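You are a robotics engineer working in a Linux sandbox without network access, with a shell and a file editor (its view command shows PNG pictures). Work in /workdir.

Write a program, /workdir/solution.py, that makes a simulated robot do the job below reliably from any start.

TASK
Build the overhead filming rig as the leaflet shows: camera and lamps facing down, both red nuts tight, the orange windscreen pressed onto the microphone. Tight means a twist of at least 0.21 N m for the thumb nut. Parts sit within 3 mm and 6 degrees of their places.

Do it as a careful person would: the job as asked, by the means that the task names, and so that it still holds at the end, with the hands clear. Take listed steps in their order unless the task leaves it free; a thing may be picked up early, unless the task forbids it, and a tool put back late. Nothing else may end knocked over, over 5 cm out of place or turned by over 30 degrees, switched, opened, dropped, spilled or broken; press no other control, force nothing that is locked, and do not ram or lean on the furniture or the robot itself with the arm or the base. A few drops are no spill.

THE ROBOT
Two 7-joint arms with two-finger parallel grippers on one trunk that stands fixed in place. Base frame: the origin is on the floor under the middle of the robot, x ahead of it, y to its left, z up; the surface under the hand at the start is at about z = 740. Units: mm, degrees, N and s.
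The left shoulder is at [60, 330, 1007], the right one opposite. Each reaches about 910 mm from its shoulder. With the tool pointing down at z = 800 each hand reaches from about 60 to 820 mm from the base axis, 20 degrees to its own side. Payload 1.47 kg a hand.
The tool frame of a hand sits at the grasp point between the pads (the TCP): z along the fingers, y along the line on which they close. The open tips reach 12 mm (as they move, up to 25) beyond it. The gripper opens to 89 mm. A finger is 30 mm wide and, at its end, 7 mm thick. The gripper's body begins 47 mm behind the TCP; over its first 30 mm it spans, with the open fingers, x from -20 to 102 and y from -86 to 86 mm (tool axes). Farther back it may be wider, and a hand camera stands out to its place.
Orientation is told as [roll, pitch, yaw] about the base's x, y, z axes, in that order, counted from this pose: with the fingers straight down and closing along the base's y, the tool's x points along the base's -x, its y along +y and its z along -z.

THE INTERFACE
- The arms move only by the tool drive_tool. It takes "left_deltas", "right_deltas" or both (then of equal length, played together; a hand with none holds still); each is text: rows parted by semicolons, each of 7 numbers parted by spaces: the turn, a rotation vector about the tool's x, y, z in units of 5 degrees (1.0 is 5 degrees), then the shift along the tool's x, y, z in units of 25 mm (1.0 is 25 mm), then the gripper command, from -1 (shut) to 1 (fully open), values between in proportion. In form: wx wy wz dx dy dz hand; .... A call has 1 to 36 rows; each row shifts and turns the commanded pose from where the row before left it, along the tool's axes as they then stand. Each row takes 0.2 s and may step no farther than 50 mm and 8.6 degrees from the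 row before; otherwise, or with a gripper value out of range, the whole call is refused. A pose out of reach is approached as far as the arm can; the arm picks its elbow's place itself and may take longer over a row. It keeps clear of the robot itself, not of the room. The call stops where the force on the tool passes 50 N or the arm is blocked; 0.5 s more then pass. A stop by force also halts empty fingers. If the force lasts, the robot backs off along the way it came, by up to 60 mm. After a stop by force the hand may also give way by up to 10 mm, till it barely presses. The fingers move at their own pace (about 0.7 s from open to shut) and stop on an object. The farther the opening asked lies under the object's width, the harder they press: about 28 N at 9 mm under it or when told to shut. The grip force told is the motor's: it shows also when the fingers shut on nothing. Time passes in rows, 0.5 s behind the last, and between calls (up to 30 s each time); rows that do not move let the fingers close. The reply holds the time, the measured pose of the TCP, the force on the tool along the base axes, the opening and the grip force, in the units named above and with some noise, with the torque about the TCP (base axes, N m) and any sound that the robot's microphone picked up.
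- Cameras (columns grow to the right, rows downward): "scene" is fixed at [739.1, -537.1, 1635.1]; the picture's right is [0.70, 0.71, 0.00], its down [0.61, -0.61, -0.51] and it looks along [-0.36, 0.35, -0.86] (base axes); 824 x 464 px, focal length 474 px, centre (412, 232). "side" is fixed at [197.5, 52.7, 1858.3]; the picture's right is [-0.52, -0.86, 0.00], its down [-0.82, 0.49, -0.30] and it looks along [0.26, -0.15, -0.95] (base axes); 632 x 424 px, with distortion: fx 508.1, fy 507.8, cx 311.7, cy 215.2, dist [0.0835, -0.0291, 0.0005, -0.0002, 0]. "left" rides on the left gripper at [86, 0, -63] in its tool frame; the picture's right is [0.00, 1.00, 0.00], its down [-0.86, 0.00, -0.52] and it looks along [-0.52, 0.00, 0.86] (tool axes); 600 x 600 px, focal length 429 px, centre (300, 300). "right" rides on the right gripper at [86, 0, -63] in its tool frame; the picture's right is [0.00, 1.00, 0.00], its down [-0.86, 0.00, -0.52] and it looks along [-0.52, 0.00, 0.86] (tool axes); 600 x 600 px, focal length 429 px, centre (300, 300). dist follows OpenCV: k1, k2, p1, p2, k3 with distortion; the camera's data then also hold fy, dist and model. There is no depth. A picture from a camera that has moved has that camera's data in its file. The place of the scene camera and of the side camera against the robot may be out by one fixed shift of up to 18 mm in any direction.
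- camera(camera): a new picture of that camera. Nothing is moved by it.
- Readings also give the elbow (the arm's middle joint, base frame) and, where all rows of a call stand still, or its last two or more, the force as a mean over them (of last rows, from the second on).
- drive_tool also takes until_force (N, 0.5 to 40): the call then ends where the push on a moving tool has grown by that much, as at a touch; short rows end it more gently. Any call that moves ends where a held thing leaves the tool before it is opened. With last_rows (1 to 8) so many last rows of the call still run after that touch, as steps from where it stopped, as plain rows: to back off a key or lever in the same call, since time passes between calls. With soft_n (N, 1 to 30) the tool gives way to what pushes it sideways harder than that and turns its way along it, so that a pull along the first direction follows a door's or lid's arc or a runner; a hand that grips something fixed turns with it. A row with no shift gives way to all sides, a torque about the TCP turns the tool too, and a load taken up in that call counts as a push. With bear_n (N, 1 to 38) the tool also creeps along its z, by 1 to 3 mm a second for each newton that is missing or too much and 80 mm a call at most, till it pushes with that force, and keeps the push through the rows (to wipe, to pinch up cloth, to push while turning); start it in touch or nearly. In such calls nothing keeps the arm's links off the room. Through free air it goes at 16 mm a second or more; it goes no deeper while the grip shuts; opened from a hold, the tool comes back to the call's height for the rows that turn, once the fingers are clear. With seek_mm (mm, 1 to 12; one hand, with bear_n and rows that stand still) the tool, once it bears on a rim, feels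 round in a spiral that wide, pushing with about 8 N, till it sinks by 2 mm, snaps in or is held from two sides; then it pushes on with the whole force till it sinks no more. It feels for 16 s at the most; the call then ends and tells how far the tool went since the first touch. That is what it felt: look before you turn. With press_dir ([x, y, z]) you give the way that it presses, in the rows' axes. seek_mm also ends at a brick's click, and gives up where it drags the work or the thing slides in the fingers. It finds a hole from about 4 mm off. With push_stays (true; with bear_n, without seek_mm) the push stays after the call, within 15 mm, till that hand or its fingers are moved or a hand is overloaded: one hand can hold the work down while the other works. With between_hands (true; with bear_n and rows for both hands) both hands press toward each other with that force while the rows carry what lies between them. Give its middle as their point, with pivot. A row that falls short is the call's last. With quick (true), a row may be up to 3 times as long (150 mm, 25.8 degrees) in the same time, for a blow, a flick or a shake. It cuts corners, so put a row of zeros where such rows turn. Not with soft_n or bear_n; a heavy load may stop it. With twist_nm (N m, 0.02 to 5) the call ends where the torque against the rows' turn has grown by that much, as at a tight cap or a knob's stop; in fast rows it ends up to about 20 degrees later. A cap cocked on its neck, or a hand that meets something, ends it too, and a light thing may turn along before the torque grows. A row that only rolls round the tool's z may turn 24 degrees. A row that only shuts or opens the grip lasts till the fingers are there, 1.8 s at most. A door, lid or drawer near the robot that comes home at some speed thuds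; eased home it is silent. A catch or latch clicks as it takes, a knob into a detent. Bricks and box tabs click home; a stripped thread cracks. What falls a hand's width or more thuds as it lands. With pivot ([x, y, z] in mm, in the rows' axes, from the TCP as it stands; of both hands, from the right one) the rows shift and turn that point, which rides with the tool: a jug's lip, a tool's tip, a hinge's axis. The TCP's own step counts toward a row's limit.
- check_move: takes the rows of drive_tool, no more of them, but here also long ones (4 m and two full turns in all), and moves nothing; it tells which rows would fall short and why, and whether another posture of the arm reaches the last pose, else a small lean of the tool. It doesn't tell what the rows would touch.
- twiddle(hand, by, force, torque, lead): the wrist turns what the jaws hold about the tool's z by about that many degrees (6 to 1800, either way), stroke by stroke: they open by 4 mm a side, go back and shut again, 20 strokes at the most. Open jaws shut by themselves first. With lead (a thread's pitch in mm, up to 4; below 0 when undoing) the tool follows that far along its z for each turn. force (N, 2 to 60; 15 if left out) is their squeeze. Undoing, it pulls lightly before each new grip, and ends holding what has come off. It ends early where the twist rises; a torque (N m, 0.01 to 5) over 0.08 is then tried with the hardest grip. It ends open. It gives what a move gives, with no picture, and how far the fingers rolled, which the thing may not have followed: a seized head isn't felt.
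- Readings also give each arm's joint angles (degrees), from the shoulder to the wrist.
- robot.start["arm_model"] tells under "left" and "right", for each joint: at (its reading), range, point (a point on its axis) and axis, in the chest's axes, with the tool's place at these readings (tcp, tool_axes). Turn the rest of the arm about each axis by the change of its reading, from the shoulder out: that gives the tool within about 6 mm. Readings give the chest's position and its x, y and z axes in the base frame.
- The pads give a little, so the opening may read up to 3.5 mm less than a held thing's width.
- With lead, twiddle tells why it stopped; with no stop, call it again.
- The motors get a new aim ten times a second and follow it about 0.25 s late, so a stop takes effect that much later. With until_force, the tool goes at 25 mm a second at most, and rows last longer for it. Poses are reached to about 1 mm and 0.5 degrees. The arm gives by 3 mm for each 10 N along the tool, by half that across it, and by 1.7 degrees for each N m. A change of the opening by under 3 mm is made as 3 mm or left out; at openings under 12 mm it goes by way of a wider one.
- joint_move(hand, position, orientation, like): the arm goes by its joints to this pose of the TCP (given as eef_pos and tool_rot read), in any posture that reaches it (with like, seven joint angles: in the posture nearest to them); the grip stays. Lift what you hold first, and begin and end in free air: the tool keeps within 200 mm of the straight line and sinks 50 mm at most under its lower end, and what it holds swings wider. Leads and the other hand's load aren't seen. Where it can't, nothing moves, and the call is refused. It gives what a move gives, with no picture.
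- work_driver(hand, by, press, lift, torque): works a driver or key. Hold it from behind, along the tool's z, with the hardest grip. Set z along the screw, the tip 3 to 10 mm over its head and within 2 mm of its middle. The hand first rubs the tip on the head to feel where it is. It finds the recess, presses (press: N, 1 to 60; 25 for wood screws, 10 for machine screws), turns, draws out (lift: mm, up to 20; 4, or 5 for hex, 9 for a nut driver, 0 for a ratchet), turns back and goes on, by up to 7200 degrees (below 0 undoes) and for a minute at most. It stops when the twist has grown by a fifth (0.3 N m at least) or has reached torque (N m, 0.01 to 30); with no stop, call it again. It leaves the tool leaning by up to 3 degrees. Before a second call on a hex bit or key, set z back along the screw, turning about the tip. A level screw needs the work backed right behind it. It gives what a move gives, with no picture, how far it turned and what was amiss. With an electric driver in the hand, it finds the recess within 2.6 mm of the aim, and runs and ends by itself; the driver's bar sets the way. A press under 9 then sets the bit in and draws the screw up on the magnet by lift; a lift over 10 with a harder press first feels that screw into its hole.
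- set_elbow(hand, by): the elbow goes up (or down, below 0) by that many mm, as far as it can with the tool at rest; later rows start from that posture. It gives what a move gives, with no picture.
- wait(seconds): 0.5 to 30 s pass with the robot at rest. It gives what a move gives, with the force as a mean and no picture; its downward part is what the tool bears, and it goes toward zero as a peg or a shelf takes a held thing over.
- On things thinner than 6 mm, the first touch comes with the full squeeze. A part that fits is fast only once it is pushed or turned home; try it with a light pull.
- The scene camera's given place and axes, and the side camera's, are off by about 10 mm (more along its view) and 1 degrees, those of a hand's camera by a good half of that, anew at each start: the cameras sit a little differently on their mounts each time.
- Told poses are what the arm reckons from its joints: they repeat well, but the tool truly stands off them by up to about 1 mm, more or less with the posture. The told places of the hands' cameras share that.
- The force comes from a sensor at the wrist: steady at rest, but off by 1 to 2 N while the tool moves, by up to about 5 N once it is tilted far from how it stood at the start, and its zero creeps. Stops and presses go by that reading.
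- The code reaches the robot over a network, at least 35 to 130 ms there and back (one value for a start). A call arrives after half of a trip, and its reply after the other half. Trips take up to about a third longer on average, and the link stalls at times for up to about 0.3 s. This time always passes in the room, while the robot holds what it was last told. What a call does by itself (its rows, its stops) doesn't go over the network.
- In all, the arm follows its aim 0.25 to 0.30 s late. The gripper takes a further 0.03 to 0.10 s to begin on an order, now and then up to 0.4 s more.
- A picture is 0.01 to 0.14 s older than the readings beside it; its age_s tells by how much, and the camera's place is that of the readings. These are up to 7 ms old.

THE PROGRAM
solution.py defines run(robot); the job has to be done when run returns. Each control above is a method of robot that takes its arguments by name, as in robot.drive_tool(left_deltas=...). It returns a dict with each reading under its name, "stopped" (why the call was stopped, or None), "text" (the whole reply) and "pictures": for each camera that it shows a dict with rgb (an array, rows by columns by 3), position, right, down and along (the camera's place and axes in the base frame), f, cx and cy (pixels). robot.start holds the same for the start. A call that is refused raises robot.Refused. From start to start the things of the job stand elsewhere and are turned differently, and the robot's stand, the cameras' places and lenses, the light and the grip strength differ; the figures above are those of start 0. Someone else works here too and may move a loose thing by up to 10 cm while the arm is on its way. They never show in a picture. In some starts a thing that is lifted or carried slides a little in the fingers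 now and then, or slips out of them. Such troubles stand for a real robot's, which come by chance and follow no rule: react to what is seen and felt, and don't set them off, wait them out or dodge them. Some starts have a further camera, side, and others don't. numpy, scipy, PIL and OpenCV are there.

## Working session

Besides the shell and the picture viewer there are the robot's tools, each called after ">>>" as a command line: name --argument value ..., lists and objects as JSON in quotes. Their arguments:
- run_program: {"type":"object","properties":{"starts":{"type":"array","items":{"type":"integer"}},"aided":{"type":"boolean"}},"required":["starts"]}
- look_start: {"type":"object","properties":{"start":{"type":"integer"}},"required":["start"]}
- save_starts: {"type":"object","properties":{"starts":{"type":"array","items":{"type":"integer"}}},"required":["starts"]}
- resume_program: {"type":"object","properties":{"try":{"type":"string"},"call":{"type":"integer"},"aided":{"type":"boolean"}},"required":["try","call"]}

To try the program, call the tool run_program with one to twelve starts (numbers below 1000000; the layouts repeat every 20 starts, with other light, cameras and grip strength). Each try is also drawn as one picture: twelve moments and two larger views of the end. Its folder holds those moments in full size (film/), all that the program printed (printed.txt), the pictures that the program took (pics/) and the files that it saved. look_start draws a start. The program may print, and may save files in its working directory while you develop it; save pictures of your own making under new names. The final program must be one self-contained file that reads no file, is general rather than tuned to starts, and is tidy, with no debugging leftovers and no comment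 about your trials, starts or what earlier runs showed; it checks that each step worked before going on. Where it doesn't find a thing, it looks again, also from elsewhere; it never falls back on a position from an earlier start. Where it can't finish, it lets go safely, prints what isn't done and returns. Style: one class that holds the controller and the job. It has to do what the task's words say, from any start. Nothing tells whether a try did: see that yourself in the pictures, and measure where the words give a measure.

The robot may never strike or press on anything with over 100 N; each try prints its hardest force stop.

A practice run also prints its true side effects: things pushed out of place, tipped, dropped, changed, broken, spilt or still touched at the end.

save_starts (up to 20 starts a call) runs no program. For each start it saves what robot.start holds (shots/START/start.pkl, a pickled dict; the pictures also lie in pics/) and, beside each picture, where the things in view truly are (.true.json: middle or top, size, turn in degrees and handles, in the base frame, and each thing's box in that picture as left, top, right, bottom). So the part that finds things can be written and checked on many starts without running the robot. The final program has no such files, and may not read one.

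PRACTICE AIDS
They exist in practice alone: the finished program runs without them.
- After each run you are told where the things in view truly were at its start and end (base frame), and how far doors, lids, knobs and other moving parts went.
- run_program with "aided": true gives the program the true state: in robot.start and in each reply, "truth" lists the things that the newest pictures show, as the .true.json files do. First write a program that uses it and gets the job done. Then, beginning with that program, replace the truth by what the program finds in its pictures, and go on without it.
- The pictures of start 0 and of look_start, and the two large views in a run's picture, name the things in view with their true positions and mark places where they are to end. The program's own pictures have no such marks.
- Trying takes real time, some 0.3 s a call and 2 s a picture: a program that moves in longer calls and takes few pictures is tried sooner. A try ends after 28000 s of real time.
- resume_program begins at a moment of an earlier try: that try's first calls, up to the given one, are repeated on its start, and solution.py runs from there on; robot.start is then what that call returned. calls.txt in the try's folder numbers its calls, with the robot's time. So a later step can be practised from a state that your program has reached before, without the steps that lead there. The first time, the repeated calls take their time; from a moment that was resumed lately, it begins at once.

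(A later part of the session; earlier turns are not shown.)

>>> run_program --starts '[402,587,589,543,595,593,541,564,562,524,509,558]'

```text
start 402: the program ran to its end; ended at 938 s after 597 calls; force stops 0; side effects: none; picture: runs/053_start402/film.png
truly, at the start (base frame, mm): filming plate middle [574.0, 115.0, 764.0], turned 83.0 degrees; camera bridge middle [566.0, 500.0, 764.0], turned -1.0 degrees; square post middle [675.0, 414.0, 833.0], turned -91.0 degrees; lamp diffuser middle [554.0, -131.0, 756.0], turned -91.0 degrees; puck lamp middle [659.0, -133.0, 764.0], turned -91.0 degrees; square post middle [675.0, 349.0, 833.0], turned -91.0 degrees; lamp diffuser middle [553.0, -206.0, 756.0], turned -91.0 degrees; puck lamp middle [658.0, -208.0, 764.0], turned -91.0 degrees; video camera middle [454.0, -150.0, 765.0], turned -91.0 degrees; camera battery middle [452.0, -265.0, 759.0], turned -91.0 degrees; sound recorder middle [605.0, -282.0, 770.0], turned -1.0 degrees; microphone middle [585.0, 350.0, 784.0], turned -91.0 degrees; thumb nut middle [450.0, 421.0, 752.0], turned -91.0 degrees; thumb nut middle [450.0, 353.0, 752.0], turned -91.0 degrees; microphone windscreen middle [535.0, 415.0, 761.0], turned -91.0 degrees; camera tray middle [558.0, -206.0, 748.0], turned -91.0 degrees
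truly, at the end (base frame, mm): filming plate middle [574.0, 115.0, 764.0], turned 83.0 degrees; camera bridge middle [549.0, 119.0, 924.0], turned -98.0 degrees; square post middle [533.0, -5.0, 845.0], turned 81.0 degrees; lamp diffuser middle [559.0, 188.0, 920.0], turned -8.0 degrees; puck lamp middle [559.0, 188.0, 937.0], turned -101.0 degrees; square post middle [565.0, 243.0, 845.0], turned -99.0 degrees; lamp diffuser middle [540.0, 50.0, 920.0], turned 21.0 degrees; puck lamp middle [541.0, 50.0, 937.0], turned -71.0 degrees; video camera middle [549.0, 119.0, 933.0], turned -98.0 degrees; camera battery middle [549.0, 119.0, 957.0], turned -98.0 degrees; sound recorder middle [630.0, 12.0, 782.0], turned 82.0 degrees; microphone middle [656.0, 206.0, 796.0], turned 127.0 degrees; thumb nut middle [533.0, -5.0, 932.0], turned -131.0 degrees; thumb nut middle [565.0, 243.0, 932.0], turned -175.0 degrees; microphone windscreen middle [656.0, 206.0, 836.0], turned 157.0 degrees; frame tray middle [566.0, 435.0, 754.0], turned -91.0 degrees
The rig is built.

start 587: the program ran to its end; ended at 984 s after 589 calls; force stops 0; side effects: none; picture: runs/053_start587/film.png
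truly, at the start (base frame, mm): filming plate middle [448.0, 49.0, 764.0], turned -91.0 degrees; camera bridge middle [547.0, 449.0, 762.0], turned 178.0 degrees; square post middle [579.0, 351.0, 833.0], turned -100.0 degrees; lamp diffuser middle [444.0, -201.0, 756.0], turned -90.0 degrees; puck lamp middle [549.0, -201.0, 764.0], turned -90.0 degrees; square post middle [567.0, 287.0, 833.0], turned -100.0 degrees; lamp diffuser middle [444.0, -276.0, 756.0], turned -90.0 degrees; puck lamp middle [549.0, -276.0, 764.0], turned -90.0 degrees; video camera middle [344.0, -221.0, 765.0], turned -90.0 degrees; camera battery middle [344.0, -336.0, 759.0], turned -90.0 degrees; sound recorder middle [497.0, -351.0, 770.0], turned 0.0 degrees; microphone middle [478.0, 304.0, 784.0], turned -100.0 degrees; thumb nut middle [358.0, 397.0, 752.0], turned -100.0 degrees; thumb nut middle [346.0, 330.0, 752.0], turned -100.0 degrees; microphone windscreen middle [441.0, 377.0, 761.0], turned -100.0 degrees; camera tray middle [449.0, -276.0, 748.0], turned -90.0 degrees
truly, at the end (base frame, mm): filming plate middle [448.0, 49.0, 764.0], turned -91.0 degrees; camera bridge middle [474.0, 49.0, 924.0], turned 89.0 degrees; square post middle [471.0, -76.0, 845.0], turned 88.0 degrees; lamp diffuser middle [476.0, 119.0, 920.0], turned -76.0 degrees; puck lamp middle [476.0, 119.0, 937.0], turned -76.0 degrees; square post middle [476.0, 174.0, 845.0], turned 178.0 degrees; lamp diffuser middle [472.0, -21.0, 920.0], turned -17.0 degrees; puck lamp middle [473.0, -21.0, 937.0], turned 13.0 degrees; video camera middle [473.0, 48.0, 933.0], turned -91.0 degrees; camera battery middle [474.0, 48.0, 957.0], turned -91.0 degrees; sound recorder middle [380.0, 145.0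, 782.0], turned 89.0 degrees; microphone middle [376.0, -49.0, 796.0], turned -90.0 degrees; thumb nut middle [471.0, -76.0, 932.0], turned 43.0 degrees; thumb nut middle [476.0, 174.0, 932.0], turned -179.0 degrees; microphone windscreen middle [376.0, -50.0, 836.0], turned 65.0 degrees; frame tray middle [474.0, 391.0, 754.0], turned -100.0 degrees
The rig is built.

start 589: the program ran to its end; ended at 896 s after 595 calls; force stops 0; side effects: none; picture: runs/053_start589/film.png
truly, at the start (base frame, mm): filming plate middle [444.0, 19.0, 764.0], turned -88.0 degrees; camera bridge middle [467.0, 441.0, 762.0], turned -157.0 degrees; square post middle [525.0, 301.0, 833.0], turned -92.0 degrees; lamp diffuser middle [403.0, -218.0, 756.0], turned -90.0 degrees; puck lamp middle [508.0, -218.0, 764.0], turned -90.0 degrees; square post middle [522.0, 236.0, 833.0], turned -92.0 degrees; lamp diffuser middle [403.0, -293.0, 756.0], turned -90.0 degrees; puck lamp middle [508.0, -293.0, 764.0], turned -90.0 degrees; video camera middle [303.0, -238.0, 765.0], turned -90.0 degrees; camera battery middle [303.0, -353.0, 759.0], turned -90.0 degrees; sound recorder middle [456.0, -368.0, 770.0], turned 0.0 degrees; microphone middle [432.0, 240.0, 784.0], turned -92.0 degrees; thumb nut middle [300.0, 315.0, 752.0], turned -92.0 degrees; thumb nut middle [298.0, 247.0, 752.0], turned -92.0 degrees; microphone windscreen middle [385.0, 307.0, 761.0], turned -92.0 degrees; camera tray middle [408.0, -293.0, 748.0], turned -90.0 degrees
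truly, at the end (base frame, mm): filming plate middle [444.0, 19.0, 764.0], turned -88.0 degrees; camera bridge middle [469.0, 20.0, 924.0], turned -88.0 degrees; square post middle [465.0, 145.0, 845.0], turned -180.0 degrees; lamp diffuser middle [471.0, -50.0, 920.0], turned 62.0 degrees; puck lamp middle [471.0, -50.0, 937.0], turned -43.0 degrees; square post middle [472.0, -105.0, 845.0], turned -180.0 degrees; lamp diffuser middle [467.0, 91.0, 920.0], turned -29.0 degrees; puck lamp middle [467.0, 91.0, 937.0], turned -43.0 degrees; video camera middle [469.0, 20.0, 933.0], turned -88.0 degrees; camera battery middle [470.0, 19.0, 957.0], turned -88.0 degrees; sound recorder middle [371.0, 112.0, 782.0], turned 92.0 degrees; microphone middle [376.0, -83.0, 796.0], turned -177.0 degrees; thumb nut middle [465.0, 145.0, 932.0], turned -169.0 degrees; thumb nut middle [472.0, -105.0, 932.0], turned -5.0 degrees; microphone windscreen middle [376.0, -83.0, 836.0], turned 104.0 degrees; frame tray middle [416.0, 325.0, 754.0], turned -92.0 degrees
The rig is built.

start 543: the program ran to its end; ended at 1158 s after 687 calls; force stops 0; side effects: none; picture: runs/053_start543/film.png
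truly, at the start (base frame, mm): filming plate middle [633.0, 75.0, 764.0], turned -178.0 degrees; camera bridge middle [496.0, 448.0, 764.0], turned -10.0 degrees; square post middle [542.0, 342.0, 833.0], turned -91.0 degrees; lamp diffuser middle [451.0, -206.0, 756.0], turned -90.0 degrees; puck lamp middle [556.0, -206.0, 764.0], turned -90.0 degrees; square post middle [541.0, 277.0, 833.0], turned -91.0 degrees; lamp diffuser middle [451.0, -281.0, 756.0], turned -90.0 degrees; puck lamp middle [556.0, -281.0, 764.0], turned -90.0 degrees; video camera middle [351.0, -227.0, 765.0], turned -90.0 degrees; camera battery middle [351.0, -342.0, 759.0], turned -90.0 degrees; sound recorder middle [504.0, -356.0, 770.0], turned 0.0 degrees; microphone middle [451.0, 278.0, 784.0], turned -91.0 degrees; thumb nut middle [317.0, 350.0, 752.0], turned -91.0 degrees; thumb nut middle [316.0, 282.0, 752.0], turned -91.0 degrees; microphone windscreen middle [402.0, 344.0, 761.0], turned -91.0 degrees; camera tray middle [456.0, -281.0, 748.0], turned -90.0 degrees
truly, at the end (base frame, mm): filming plate middle [633.0, 75.0, 764.0], turned -178.0 degrees; camera bridge middle [635.0, 50.0, 924.0], turned -177.0 degrees; square post middle [509.0, 45.0, 845.0], turned -179.0 degrees; lamp diffuser middle [705.0, 54.0, 920.0], turned -12.0 degrees; puck lamp middle [706.0, 54.0, 937.0], turned -134.0 degrees; square post middle [759.0, 55.0, 845.0], turned 1.0 degrees; lamp diffuser middle [565.0, 47.0, 920.0], turned 18.0 degrees; puck lamp middle [566.0, 48.0, 937.0], turned 167.0 degrees; video camera middle [635.0, 50.0, 933.0], turned 3.0 degrees; camera battery middle [636.0, 49.0, 957.0], turned 3.0 degrees; sound recorder middle [726.0, 149.0, 782.0], turned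 2.0 degrees; microphone middle [531.0, 141.0, 796.0], turned -147.0 degrees; thumb nut middle [509.0, 45.0, 932.0], turned -76.0 degrees; thumb nut middle [759.0, 55.0, 932.0], turned 150.0 degrees; microphone windscreen middle [531.0, 141.0, 836.0], turned 138.0 degrees; frame tray middle [433.0, 363.0, 754.0], turned -91.0 degrees
The rig is built.

start 595: the program ran to its end; ended at 1020 s after 672 calls; force stops 0; side effects: none; picture: runs/053_start595/film.png
truly, at the start (base frame, mm): filming plate middle [550.0, 72.0, 764.0], turned 6.0 degrees; camera bridge middle [542.0, 455.0, 764.0], turned 10.0 degrees; square post middle [652.0, 335.0, 833.0], turned -97.0 degrees; lamp diffuser middle [541.0, -126.0, 756.0], turned -86.0 degrees; puck lamp middle [646.0, -119.0, 764.0], turned -86.0 degrees; square post middle [643.0, 271.0, 833.0], turned -97.0 degrees; lamp diffuser middle [546.0, -201.0, 756.0], turned -86.0 degrees; puck lamp middle [651.0, -194.0, 764.0], turned -86.0 degrees; video camera middle [443.0, -153.0, 765.0], turned -86.0 degrees; camera battery middle [451.0, -268.0, 759.0], turned -86.0 degrees; sound recorder middle [604.0, -272.0, 770.0], turned 4.0 degrees; microphone middle [554.0, 283.0, 784.0], turned -97.0 degrees; thumb nut middle [429.0, 370.0, 752.0], turned -97.0 degrees; thumb nut middle [420.0, 302.0, 752.0], turned -97.0 degrees; microphone windscreen middle [513.0, 354.0, 761.0], turned -97.0 degrees; camera tray middle [551.0, -201.0, 748.0], turned -86.0 degrees
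truly, at the end (base frame, mm): filming plate middle [550.0, 72.0, 764.0], turned 6.0 degrees; camera bridge middle [547.0, 97.0, 924.0], turned 6.0 degrees; square post middle [423.0, 83.0, 845.0], turned -85.0 degrees; lamp diffuser middle [617.0, 105.0, 920.0], turned -169.0 degrees; puck lamp middle [617.0, 106.0, 937.0], turned -6.0 degrees; square post middle [671.0, 111.0, 845.0], turned -85.0 degrees; lamp diffuser middle [478.0, 90.0, 920.0], turned -140.0 degrees; puck lamp middle [479.0, 90.0, 937.0], turned 38.0 degrees; video camera middle [548.0, 98.0, 933.0], turned -174.0 degrees; camera battery middle [548.0, 98.0, 957.0], turned -174.0 degrees; sound recorder middle [463.0, -8.0, 782.0], turned 6.0 degrees; microphone middle [657.0, 14.0, 796.0], turned 157.0 degrees; thumb nut middle [423.0, 83.0, 932.0], turned 127.0 degrees; thumb nut middle [671.0, 111.0, 932.0], turned -126.0 degrees; microphone windscreen middle [657.0, 14.0, 837.0], turned -179.0 degrees; frame tray middle [545.0, 370.0, 754.0], turned -97.0 degrees
Trying again, as the bridge slipped in the fingers.
The rig is built.

start 593: the program ran to its end; ended at 1050 s after 614 calls; force stops 0; side effects: none; picture: runs/053_start593/film.png
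truly, at the start (base frame, mm): filming plate middle [460.0, 47.0, 764.0], turned -176.0 degrees; camera bridge middle [449.0, 439.0, 764.0], turned -15.0 degrees; square post middle [564.0, 329.0, 833.0], turned -89.0 degrees; lamp diffuser middle [452.0, -154.0, 756.0], turned -90.0 degrees; puck lamp middle [557.0, -154.0, 764.0], turned -90.0 degrees; square post middle [564.0, 264.0, 833.0], turned -89.0 degrees; lamp diffuser middle [453.0, -229.0, 756.0], turned -90.0 degrees; puck lamp middle [558.0, -229.0, 764.0], turned -90.0 degrees; video camera middle [352.0, -175.0, 765.0], turned -90.0 degrees; camera battery middle [353.0, -290.0, 759.0], turned -90.0 degrees; sound recorder middle [506.0, -304.0, 770.0], turned 0.0 degrees; microphone middle [474.0, 263.0, 784.0], turned -89.0 degrees; thumb nut middle [339.0, 332.0, 752.0], turned -89.0 degrees; thumb nut middle [339.0, 264.0, 752.0], turned -89.0 degrees; microphone windscreen middle [424.0, 328.0, 761.0], turned -89.0 degrees; camera tray middle [458.0, -229.0, 748.0], turned -90.0 degrees
truly, at the end (base frame, mm): filming plate middle [460.0, 47.0, 764.0], turned -176.0 degrees; camera bridge middle [461.0, 21.0, 924.0], turned -176.0 degrees; square post middle [337.0, 14.0, 845.0], turned -178.0 degrees; lamp diffuser middle [531.0, 26.0, 920.0], turned -162.0 degrees; puck lamp middle [531.0, 27.0, 937.0], turned 154.0 degrees; square post middle [586.0, 30.0, 845.0], turned -87.0 degrees; lamp diffuser middle [391.0, 17.0, 920.0], turned -145.0 degrees; puck lamp middle [391.0, 18.0, 937.0], turned -72.0 degrees; video camera middle [461.0, 22.0, 933.0], turned -176.0 degrees; camera battery middle [461.0, 21.0, 957.0], turned 4.0 degrees; sound recorder middle [550.0, 123.0, 782.0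], turned 4.0 degrees; microphone middle [355.0, 110.0, 796.0], turned 95.0 degrees; thumb nut middle [337.0, 14.0, 932.0], turned -121.0 degrees; thumb nut middle [586.0, 30.0, 932.0], turned -106.0 degrees; microphone windscreen middle [355.0, 110.0, 836.0], turned 33.0 degrees; frame tray middle [453.0, 348.0, 754.0], turned -89.0 degrees
The rig is built.

start 541: the program ran to its end; ended at 925 s after 590 calls; force stops 0; side effects: none; picture: runs/053_start541/film.png
truly, at the start (base frame, mm): filming plate middle [535.0, 109.0, 764.0], turned -6.0 degrees; camera bridge middle [489.0, 567.0, 761.0], turned -40.0 degrees; square post middle [648.0, 418.0, 833.0], turned -89.0 degrees; lamp diffuser middle [544.0, -87.0, 756.0], turned -88.0 degrees; puck lamp middle [649.0, -84.0, 764.0], turned -88.0 degrees; square post middle [649.0, 353.0, 833.0], turned -89.0 degrees; lamp diffuser middle [546.0, -162.0, 756.0], turned -88.0 degrees; puck lamp middle [651.0, -159.0, 764.0], turned -88.0 degrees; video camera middle [445.0, -110.0, 765.0], turned -88.0 degrees; camera battery middle [448.0, -225.0, 759.0], turned -88.0 degrees; sound recorder middle [601.0, -236.0, 770.0], turned 2.0 degrees; microphone middle [559.0, 351.0, 784.0], turned -89.0 degrees; thumb nut middle [423.0, 418.0, 752.0], turned -89.0 degrees; thumb nut middle [424.0, 350.0, 752.0], turned -89.0 degrees; microphone windscreen middle [508.0, 415.0, 761.0], turned -89.0 degrees; camera tray middle [551.0, -162.0, 748.0], turned -88.0 degrees
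truly, at the end (base frame, mm): filming plate middle [535.0, 109.0, 764.0], turned -6.0 degrees; camera bridge middle [538.0, 136.0, 925.0], turned 174.0 degrees; square post middle [414.0, 149.0, 845.0], turned 173.0 degrees; lamp diffuser middle [608.0, 129.0, 921.0], turned -154.0 degrees; puck lamp middle [609.0, 130.0, 937.0], turned -4.0 degrees; square post middle [662.0, 122.0, 845.0], turned 173.0 degrees; lamp diffuser middle [469.0, 143.0, 921.0], turned 55.0 degrees; puck lamp middle [469.0, 144.0, 937.0], turned 9.0 degrees; video camera middle [539.0, 137.0, 933.0], turned 174.0 degrees; camera battery middle [539.0, 137.0, 957.0], turned 174.0 degrees; sound recorder middle [433.0, 50.0, 782.0], turned -6.0 degrees; microphone middle [627.0, 29.0, 796.0], turned -95.0 degrees; thumb nut middle [414.0, 150.0, 933.0], turned -125.0 degrees; thumb nut middle [662.0, 123.0, 933.0], turned -7.0 degrees; microphone windscreen middle [627.0, 29.0, 836.0], turned -110.0 degrees; frame tray middle [537.0, 435.0, 754.0], turned -89.0 degrees
The rig is built.

start 564: the program ran to its end; ended at 916 s after 618 calls; force stops 0; side effects: none; picture: runs/053_start564/film.png
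truly, at the start (base frame, mm): filming plate middle [451.0, -71.0, 764.0], turned -11.0 degrees; camera bridge middle [449.0, 328.0, 764.0], turned -11.0 degrees; square post middle [565.0, 231.0, 833.0], turned -84.0 degrees; lamp diffuser middle [446.0, -269.0, 756.0], turned -91.0 degrees; puck lamp middle [551.0, -271.0, 764.0], turned -91.0 degrees; square post middle [572.0, 167.0, 833.0], turned -84.0 degrees; lamp diffuser middle [445.0, -344.0, 756.0], turned -91.0 degrees; puck lamp middle [550.0, -346.0, 764.0], turned -91.0 degrees; video camera middle [346.0, -287.0, 765.0], turned -91.0 degrees; camera battery middle [344.0, -402.0, 759.0], turned -91.0 degrees; sound recorder middle [497.0, -420.0, 770.0], turned -1.0 degrees; microphone middle [482.0, 158.0, 784.0], turned -84.0 degrees; thumb nut middle [341.0, 214.0, 752.0], turned -84.0 degrees; thumb nut middle [348.0, 146.0, 752.0], turned -84.0 degrees; microphone windscreen middle [426.0, 217.0, 761.0], turned -84.0 degrees; camera tray middle [450.0, -344.0, 748.0], turned -91.0 degrees
truly, at the end (base frame, mm): filming plate middle [451.0, -71.0, 764.0], turned -11.0 degrees; camera bridge middle [456.0, -47.0, 924.0], turned 169.0 degrees; square post middle [333.0, -22.0, 845.0], turned -102.0 degrees; lamp diffuser middle [525.0, -60.0, 920.0], turned -102.0 degrees; puck lamp middle [525.0, -60.0, 937.0], turned 62.0 degrees; square post middle [578.0, -71.0, 845.0], turned 168.0 degrees; lamp diffuser middle [388.0, -33.0, 920.0], turned -87.0 degrees; puck lamp middle [388.0, -33.0, 937.0], turned -58.0 degrees; video camera middle [456.0, -47.0, 933.0], turned -11.0 degrees; camera battery middle [457.0, -46.0, 957.0], turned -11.0 degrees; sound recorder middle [344.0, -121.0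, 782.0], turned -11.0 degrees; microphone middle [535.0, -159.0, 796.0], turned -115.0 degrees; thumb nut middle [333.0, -22.0, 932.0], turned -87.0 degrees; thumb nut middle [578.0, -71.0, 932.0], turned -161.0 degrees; microphone windscreen middle [535.0, -159.0, 837.0], turned 85.0 degrees; camera tray middle [450.0, -344.0, 748.0], turned -91.0 degrees
Trying again, as the lamp is no longer where it was.
The rig is built.

start 562: the program ran to its end; ended at 940 s after 570 calls; force stops 0; side effects: none; picture: runs/053_start562/film.png
truly, at the start (base frame, mm): filming plate middle [574.0, 115.0, 764.0], turned 83.0 degrees; camera bridge middle [566.0, 500.0, 764.0], turned -1.0 degrees; square post middle [676.0, 414.0, 833.0], turned -91.0 degrees; lamp diffuser middle [554.0, -131.0, 756.0], turned -91.0 degrees; puck lamp middle [659.0, -133.0, 764.0], turned -91.0 degrees; square post middle [675.0, 349.0, 833.0], turned -91.0 degrees; lamp diffuser middle [553.0, -206.0, 756.0], turned -91.0 degrees; puck lamp middle [658.0, -208.0, 764.0], turned -91.0 degrees; video camera middle [454.0, -150.0, 765.0], turned -91.0 degrees; camera battery middle [452.0, -265.0, 759.0], turned -91.0 degrees; sound recorder middle [604.0, -282.0, 770.0], turned -1.0 degrees; microphone middle [585.0, 350.0, 784.0], turned -91.0 degrees; thumb nut middle [451.0, 421.0, 752.0], turned -91.0 degrees; thumb nut middle [450.0, 353.0, 752.0], turned -91.0 degrees; microphone windscreen middle [536.0, 415.0, 761.0], turned -91.0 degrees; frame tray middle [566.0, 435.0, 754.0], turned -91.0 degrees
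truly, at the end (base frame, mm): filming plate middle [574.0, 115.0, 764.0], turned 83.0 degrees; camera bridge middle [549.0, 118.0, 924.0], turned -97.0 degrees; square post middle [533.0, -6.0, 845.0], turned 81.0 degrees; lamp diffuser middle [559.0, 188.0, 920.0], turned -3.0 degrees; puck lamp middle [559.0, 188.0, 937.0], turned -115.0 degrees; square post middle [565.0, 242.0, 845.0], turned -99.0 degrees; lamp diffuser middle [541.0, 48.0, 920.0], turned 21.0 degrees; puck lamp middle [542.0, 49.0, 937.0], turned 19.0 degrees; video camera middle [550.0, 118.0, 933.0], turned -97.0 degrees; camera battery middle [550.0, 118.0, 957.0], turned -97.0 degrees; sound recorder middle [631.0, 12.0, 782.0], turned 82.0 degrees; microphone middle [656.0, 205.0, 796.0], turned -139.0 degrees; thumb nut middle [533.0, -6.0, 932.0], turned -162.0 degrees; thumb nut middle [565.0, 242.0, 932.0], turned -117.0 degrees; microphone windscreen middle [656.0, 205.0, 836.0], turned 115.0 degrees; frame tray middle [566.0, 435.0, 754.0], turned -91.0 degrees
The rig is built.

start 524: the program ran to its end; ended at 1214 s after 733 calls; force stops 0; side effects: none; picture: runs/053_start524/film.png
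truly, at the start (base frame, mm): filming plate middle [451.0, -71.0, 764.0], turned -11.0 degrees; camera bridge middle [449.0, 328.0, 764.0], turned -11.0 degrees; square post middle [565.0, 232.0, 833.0], turned -84.0 degrees; lamp diffuser middle [446.0, -269.0, 756.0], turned -91.0 degrees; puck lamp middle [551.0, -271.0, 764.0], turned -91.0 degrees; square post middle [572.0, 167.0, 833.0], turned -84.0 degrees; lamp diffuser middle [445.0, -344.0, 756.0], turned -91.0 degrees; puck lamp middle [550.0, -346.0, 764.0], turned -91.0 degrees; video camera middle [346.0, -287.0, 765.0], turned -91.0 degrees; camera battery middle [344.0, -402.0, 759.0], turned -91.0 degrees; sound recorder middle [497.0, -420.0, 770.0], turned -1.0 degrees; microphone middle [482.0, 158.0, 784.0], turned -84.0 degrees; thumb nut middle [341.0, 214.0, 752.0], turned -84.0 degrees; thumb nut middle [348.0, 146.0, 752.0], turned -84.0 degrees; microphone windscreen middle [426.0, 217.0, 761.0], turned -84.0 degrees; camera tray middle [450.0, -344.0, 748.0], turned -91.0 degrees
truly, at the end (base frame, mm): filming plate middle [451.0, -71.0, 764.0], turned -11.0 degrees; camera bridge middle [456.0, -47.0, 924.0], turned 169.0 degrees; square post middle [333.0, -22.0, 845.0], turned -12.0 degrees; lamp diffuser middle [525.0, -59.0, 920.0], turned 3.0 degrees; puck lamp middle [526.0, -59.0, 937.0], turned 18.0 degrees; square post middle [578.0, -70.0, 845.0], turned -12.0 degrees; lamp diffuser middle [387.0, -33.0, 920.0], turned 4.0 degrees; puck lamp middle [388.0, -33.0, 937.0], turned -24.0 degrees; video camera middle [456.0, -46.0, 933.0], turned -11.0 degrees; camera battery middle [457.0, -46.0, 957.0], turned -11.0 degrees; sound recorder middle [344.0, -121.0,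 782.0], turned -11.0 degrees; microphone middle [535.0, -159.0, 796.0], turned -40.0 degrees; thumb nut middle [333.0, -22.0, 932.0], turned -129.0 degrees; thumb nut middle [578.0, -70.0, 932.0], turned -114.0 degrees; microphone windscreen middle [535.0, -158.0, 837.0], turned -79.0 degrees; camera tray middle [450.0, -344.0, 748.0], turned -91.0 degrees
Trying again, as the camera slipped in the fingers.
The rig is built.

start 509: the program ran to its end; ended at 1014 s after 648 calls; force stops 0; side effects: none; picture: runs/053_start509/film.png
truly, at the start (base frame, mm): filming plate middle [444.0, 19.0, 764.0], turned -88.0 degrees; camera bridge middle [467.0, 441.0, 762.0], turned -157.0 degrees; square post middle [525.0, 301.0, 833.0], turned -92.0 degrees; lamp diffuser middle [403.0, -218.0, 756.0], turned -90.0 degrees; puck lamp middle [508.0, -218.0, 764.0], turned -90.0 degrees; square post middle [522.0, 236.0, 833.0], turned -92.0 degrees; lamp diffuser middle [403.0, -293.0, 756.0], turned -90.0 degrees; puck lamp middle [508.0, -293.0, 764.0], turned -90.0 degrees; video camera middle [303.0, -238.0, 765.0], turned -90.0 degrees; camera battery middle [303.0, -353.0, 759.0], turned -90.0 degrees; sound recorder middle [456.0, -368.0, 770.0], turned 0.0 degrees; microphone middle [433.0, 239.0, 784.0], turned -92.0 degrees; thumb nut middle [301.0, 315.0, 752.0], turned -92.0 degrees; thumb nut middle [298.0, 247.0, 752.0], turned -92.0 degrees; microphone windscreen middle [385.0, 307.0, 761.0], turned -92.0 degrees; camera tray middle [408.0, -293.0, 748.0], turned -90.0 degrees
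truly, at the end (base frame, mm): filming plate middle [444.0, 19.0, 764.0], turned -88.0 degrees; camera bridge middle [470.0, 19.0, 925.0], turned -88.0 degrees; square post middle [466.0, 144.0, 845.0], turned -179.0 degrees; lamp diffuser middle [473.0, -50.0, 920.0], turned 46.0 degrees; puck lamp middle [473.0, -50.0, 937.0], turned 47.0 degrees; square post middle [473.0, -105.0, 845.0], turned -179.0 degrees; lamp diffuser middle [468.0, 90.0, 921.0], turned 92.0 degrees; puck lamp middle [468.0, 91.0, 937.0], turned 3.0 degrees; video camera middle [470.0, 19.0, 933.0], turned -88.0 degrees; camera battery middle [471.0, 19.0, 957.0], turned -89.0 degrees; sound recorder middle [371.0, 112.0, 782.0], turned 91.0 degrees; microphone middle [376.0, -83.0, 796.0], turned -178.0 degrees; thumb nut middle [467.0, 144.0, 932.0], turned -158.0 degrees; thumb nut middle [474.0, -105.0, 932.0], turned -93.0 degrees; microphone windscreen middle [376.0, -83.0, 836.0], turned 178.0 degrees; frame tray middle [416.0, 325.0, 754.0], turned -92.0 degrees
Trying again, as the fingers missed the nut.
The rig is built.

start 558: the program ran to its end; ended at 1405 s after 795 calls; force stops 0; side effects: none; picture: runs/053_start558/film.png
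truly, at the start (base frame, mm): filming plate middle [652.0, 74.0, 764.0], turned 7.0 degrees; camera bridge middle [575.0, 453.0, 763.0], turned 178.0 degrees; square post middle [727.0, 320.0, 833.0], turned -90.0 degrees; lamp diffuser middle [594.0, -254.0, 756.0], turned -88.0 degrees; puck lamp middle [698.0, -250.0, 764.0], turned -88.0 degrees; square post middle [727.0, 255.0, 833.0], turned -90.0 degrees; lamp diffuser middle [596.0, -329.0, 756.0], turned -88.0 degrees; puck lamp middle [701.0, -325.0, 764.0], turned -88.0 degrees; video camera middle [494.0, -277.0, 765.0], turned -88.0 degrees; camera battery middle [498.0, -392.0, 759.0], turned -88.0 degrees; sound recorder middle [651.0, -402.0, 770.0], turned 2.0 degrees; microphone middle [637.0, 256.0, 784.0], turned -90.0 degrees; thumb nut middle [502.0, 327.0, 752.0], turned -90.0 degrees; thumb nut middle [502.0, 259.0, 752.0], turned -90.0 degrees; microphone windscreen middle [587.0, 321.0, 761.0], turned -90.0 degrees; camera tray middle [601.0, -328.0, 748.0], turned -88.0 degrees
truly, at the end (base frame, mm): filming plate middle [652.0, 74.0, 764.0], turned 7.0 degrees; camera bridge middle [649.0, 99.0, 924.0], turned 8.0 degrees; square post middle [525.0, 83.0, 845.0], turned -84.0 degrees; lamp diffuser middle [719.0, 108.0, 920.0], turned -6.0 degrees; puck lamp middle [719.0, 109.0, 937.0], turned -7.0 degrees; square post middle [773.0, 114.0, 845.0], turned -84.0 degrees; lamp diffuser middle [580.0, 90.0, 920.0], turned 10.0 degrees; puck lamp middle [580.0, 90.0, 937.0], turned 54.0 degrees; video camera middle [649.0, 99.0, 933.0], turned -172.0 degrees; camera battery middle [650.0, 98.0, 957.0], turned 8.0 degrees; sound recorder middle [567.0, -6.0, 782.0], turned 7.0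 degrees; microphone middle [760.0, 17.0, 796.0], turned -173.0 degrees; thumb nut middle [525.0, 83.0, 932.0], turned -49.0 degrees; thumb nut middle [773.0, 114.0, 932.0], turned 158.0 degrees; microphone windscreen middle [760.0, 17.0, 837.0], turned -159.0 degrees; camera tray middle [601.0, -328.0, 748.0], turned -88.0 degrees
Trying again, as the nut does not go into its seat.
Trying again, as the nut is no longer where it was.
The rig is built.
```

```bash
cd /workdir && ls runs | tail -15 && cp -r src bak/src_0320 && cp solution.py bak/solution_053.py && for r in runs/053_start558 runs/053_start509; do echo == $r; cat $r/printed.txt; ls $r; done
```

```text
046_start415
046_start416
046_start418
053_start402
053_start509
053_start524
053_start541
053_start543
053_start558
053_start562
053_start564
053_start587
053_start589
053_start593
053_start595
== runs/053_start558
Trying again, as the nut does not go into its seat.
Trying again, as the nut is no longer where it was.
The rig is built.
calls.txt
film
film.png
pics
printed.txt
solution.py
== runs/053_start509
Trying again, as the fingers missed the nut.
The rig is built.
calls.txt
film
film.png
pics
printed.txt
solution.py
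```

View /workdir/runs/053_start558/film.png

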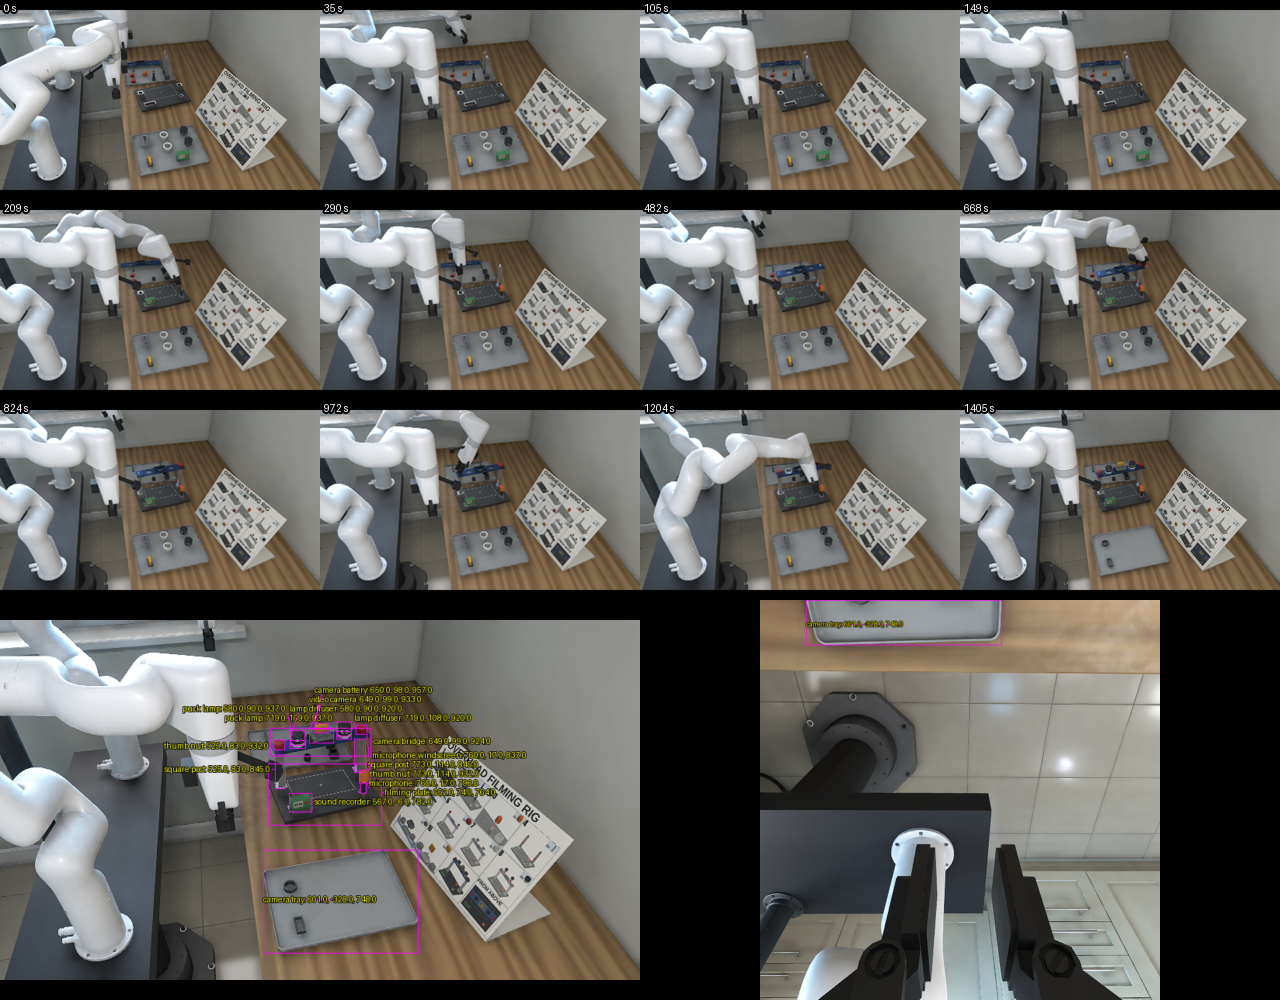

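```bash
cd /workdir && wc -l runs/053_start558/calls.txt && grep -n -i -E "twiddle|seek" runs/053_start558/calls.txt | cut -c1-260
```

```text
795 runs/053_start558/calls.txt
```

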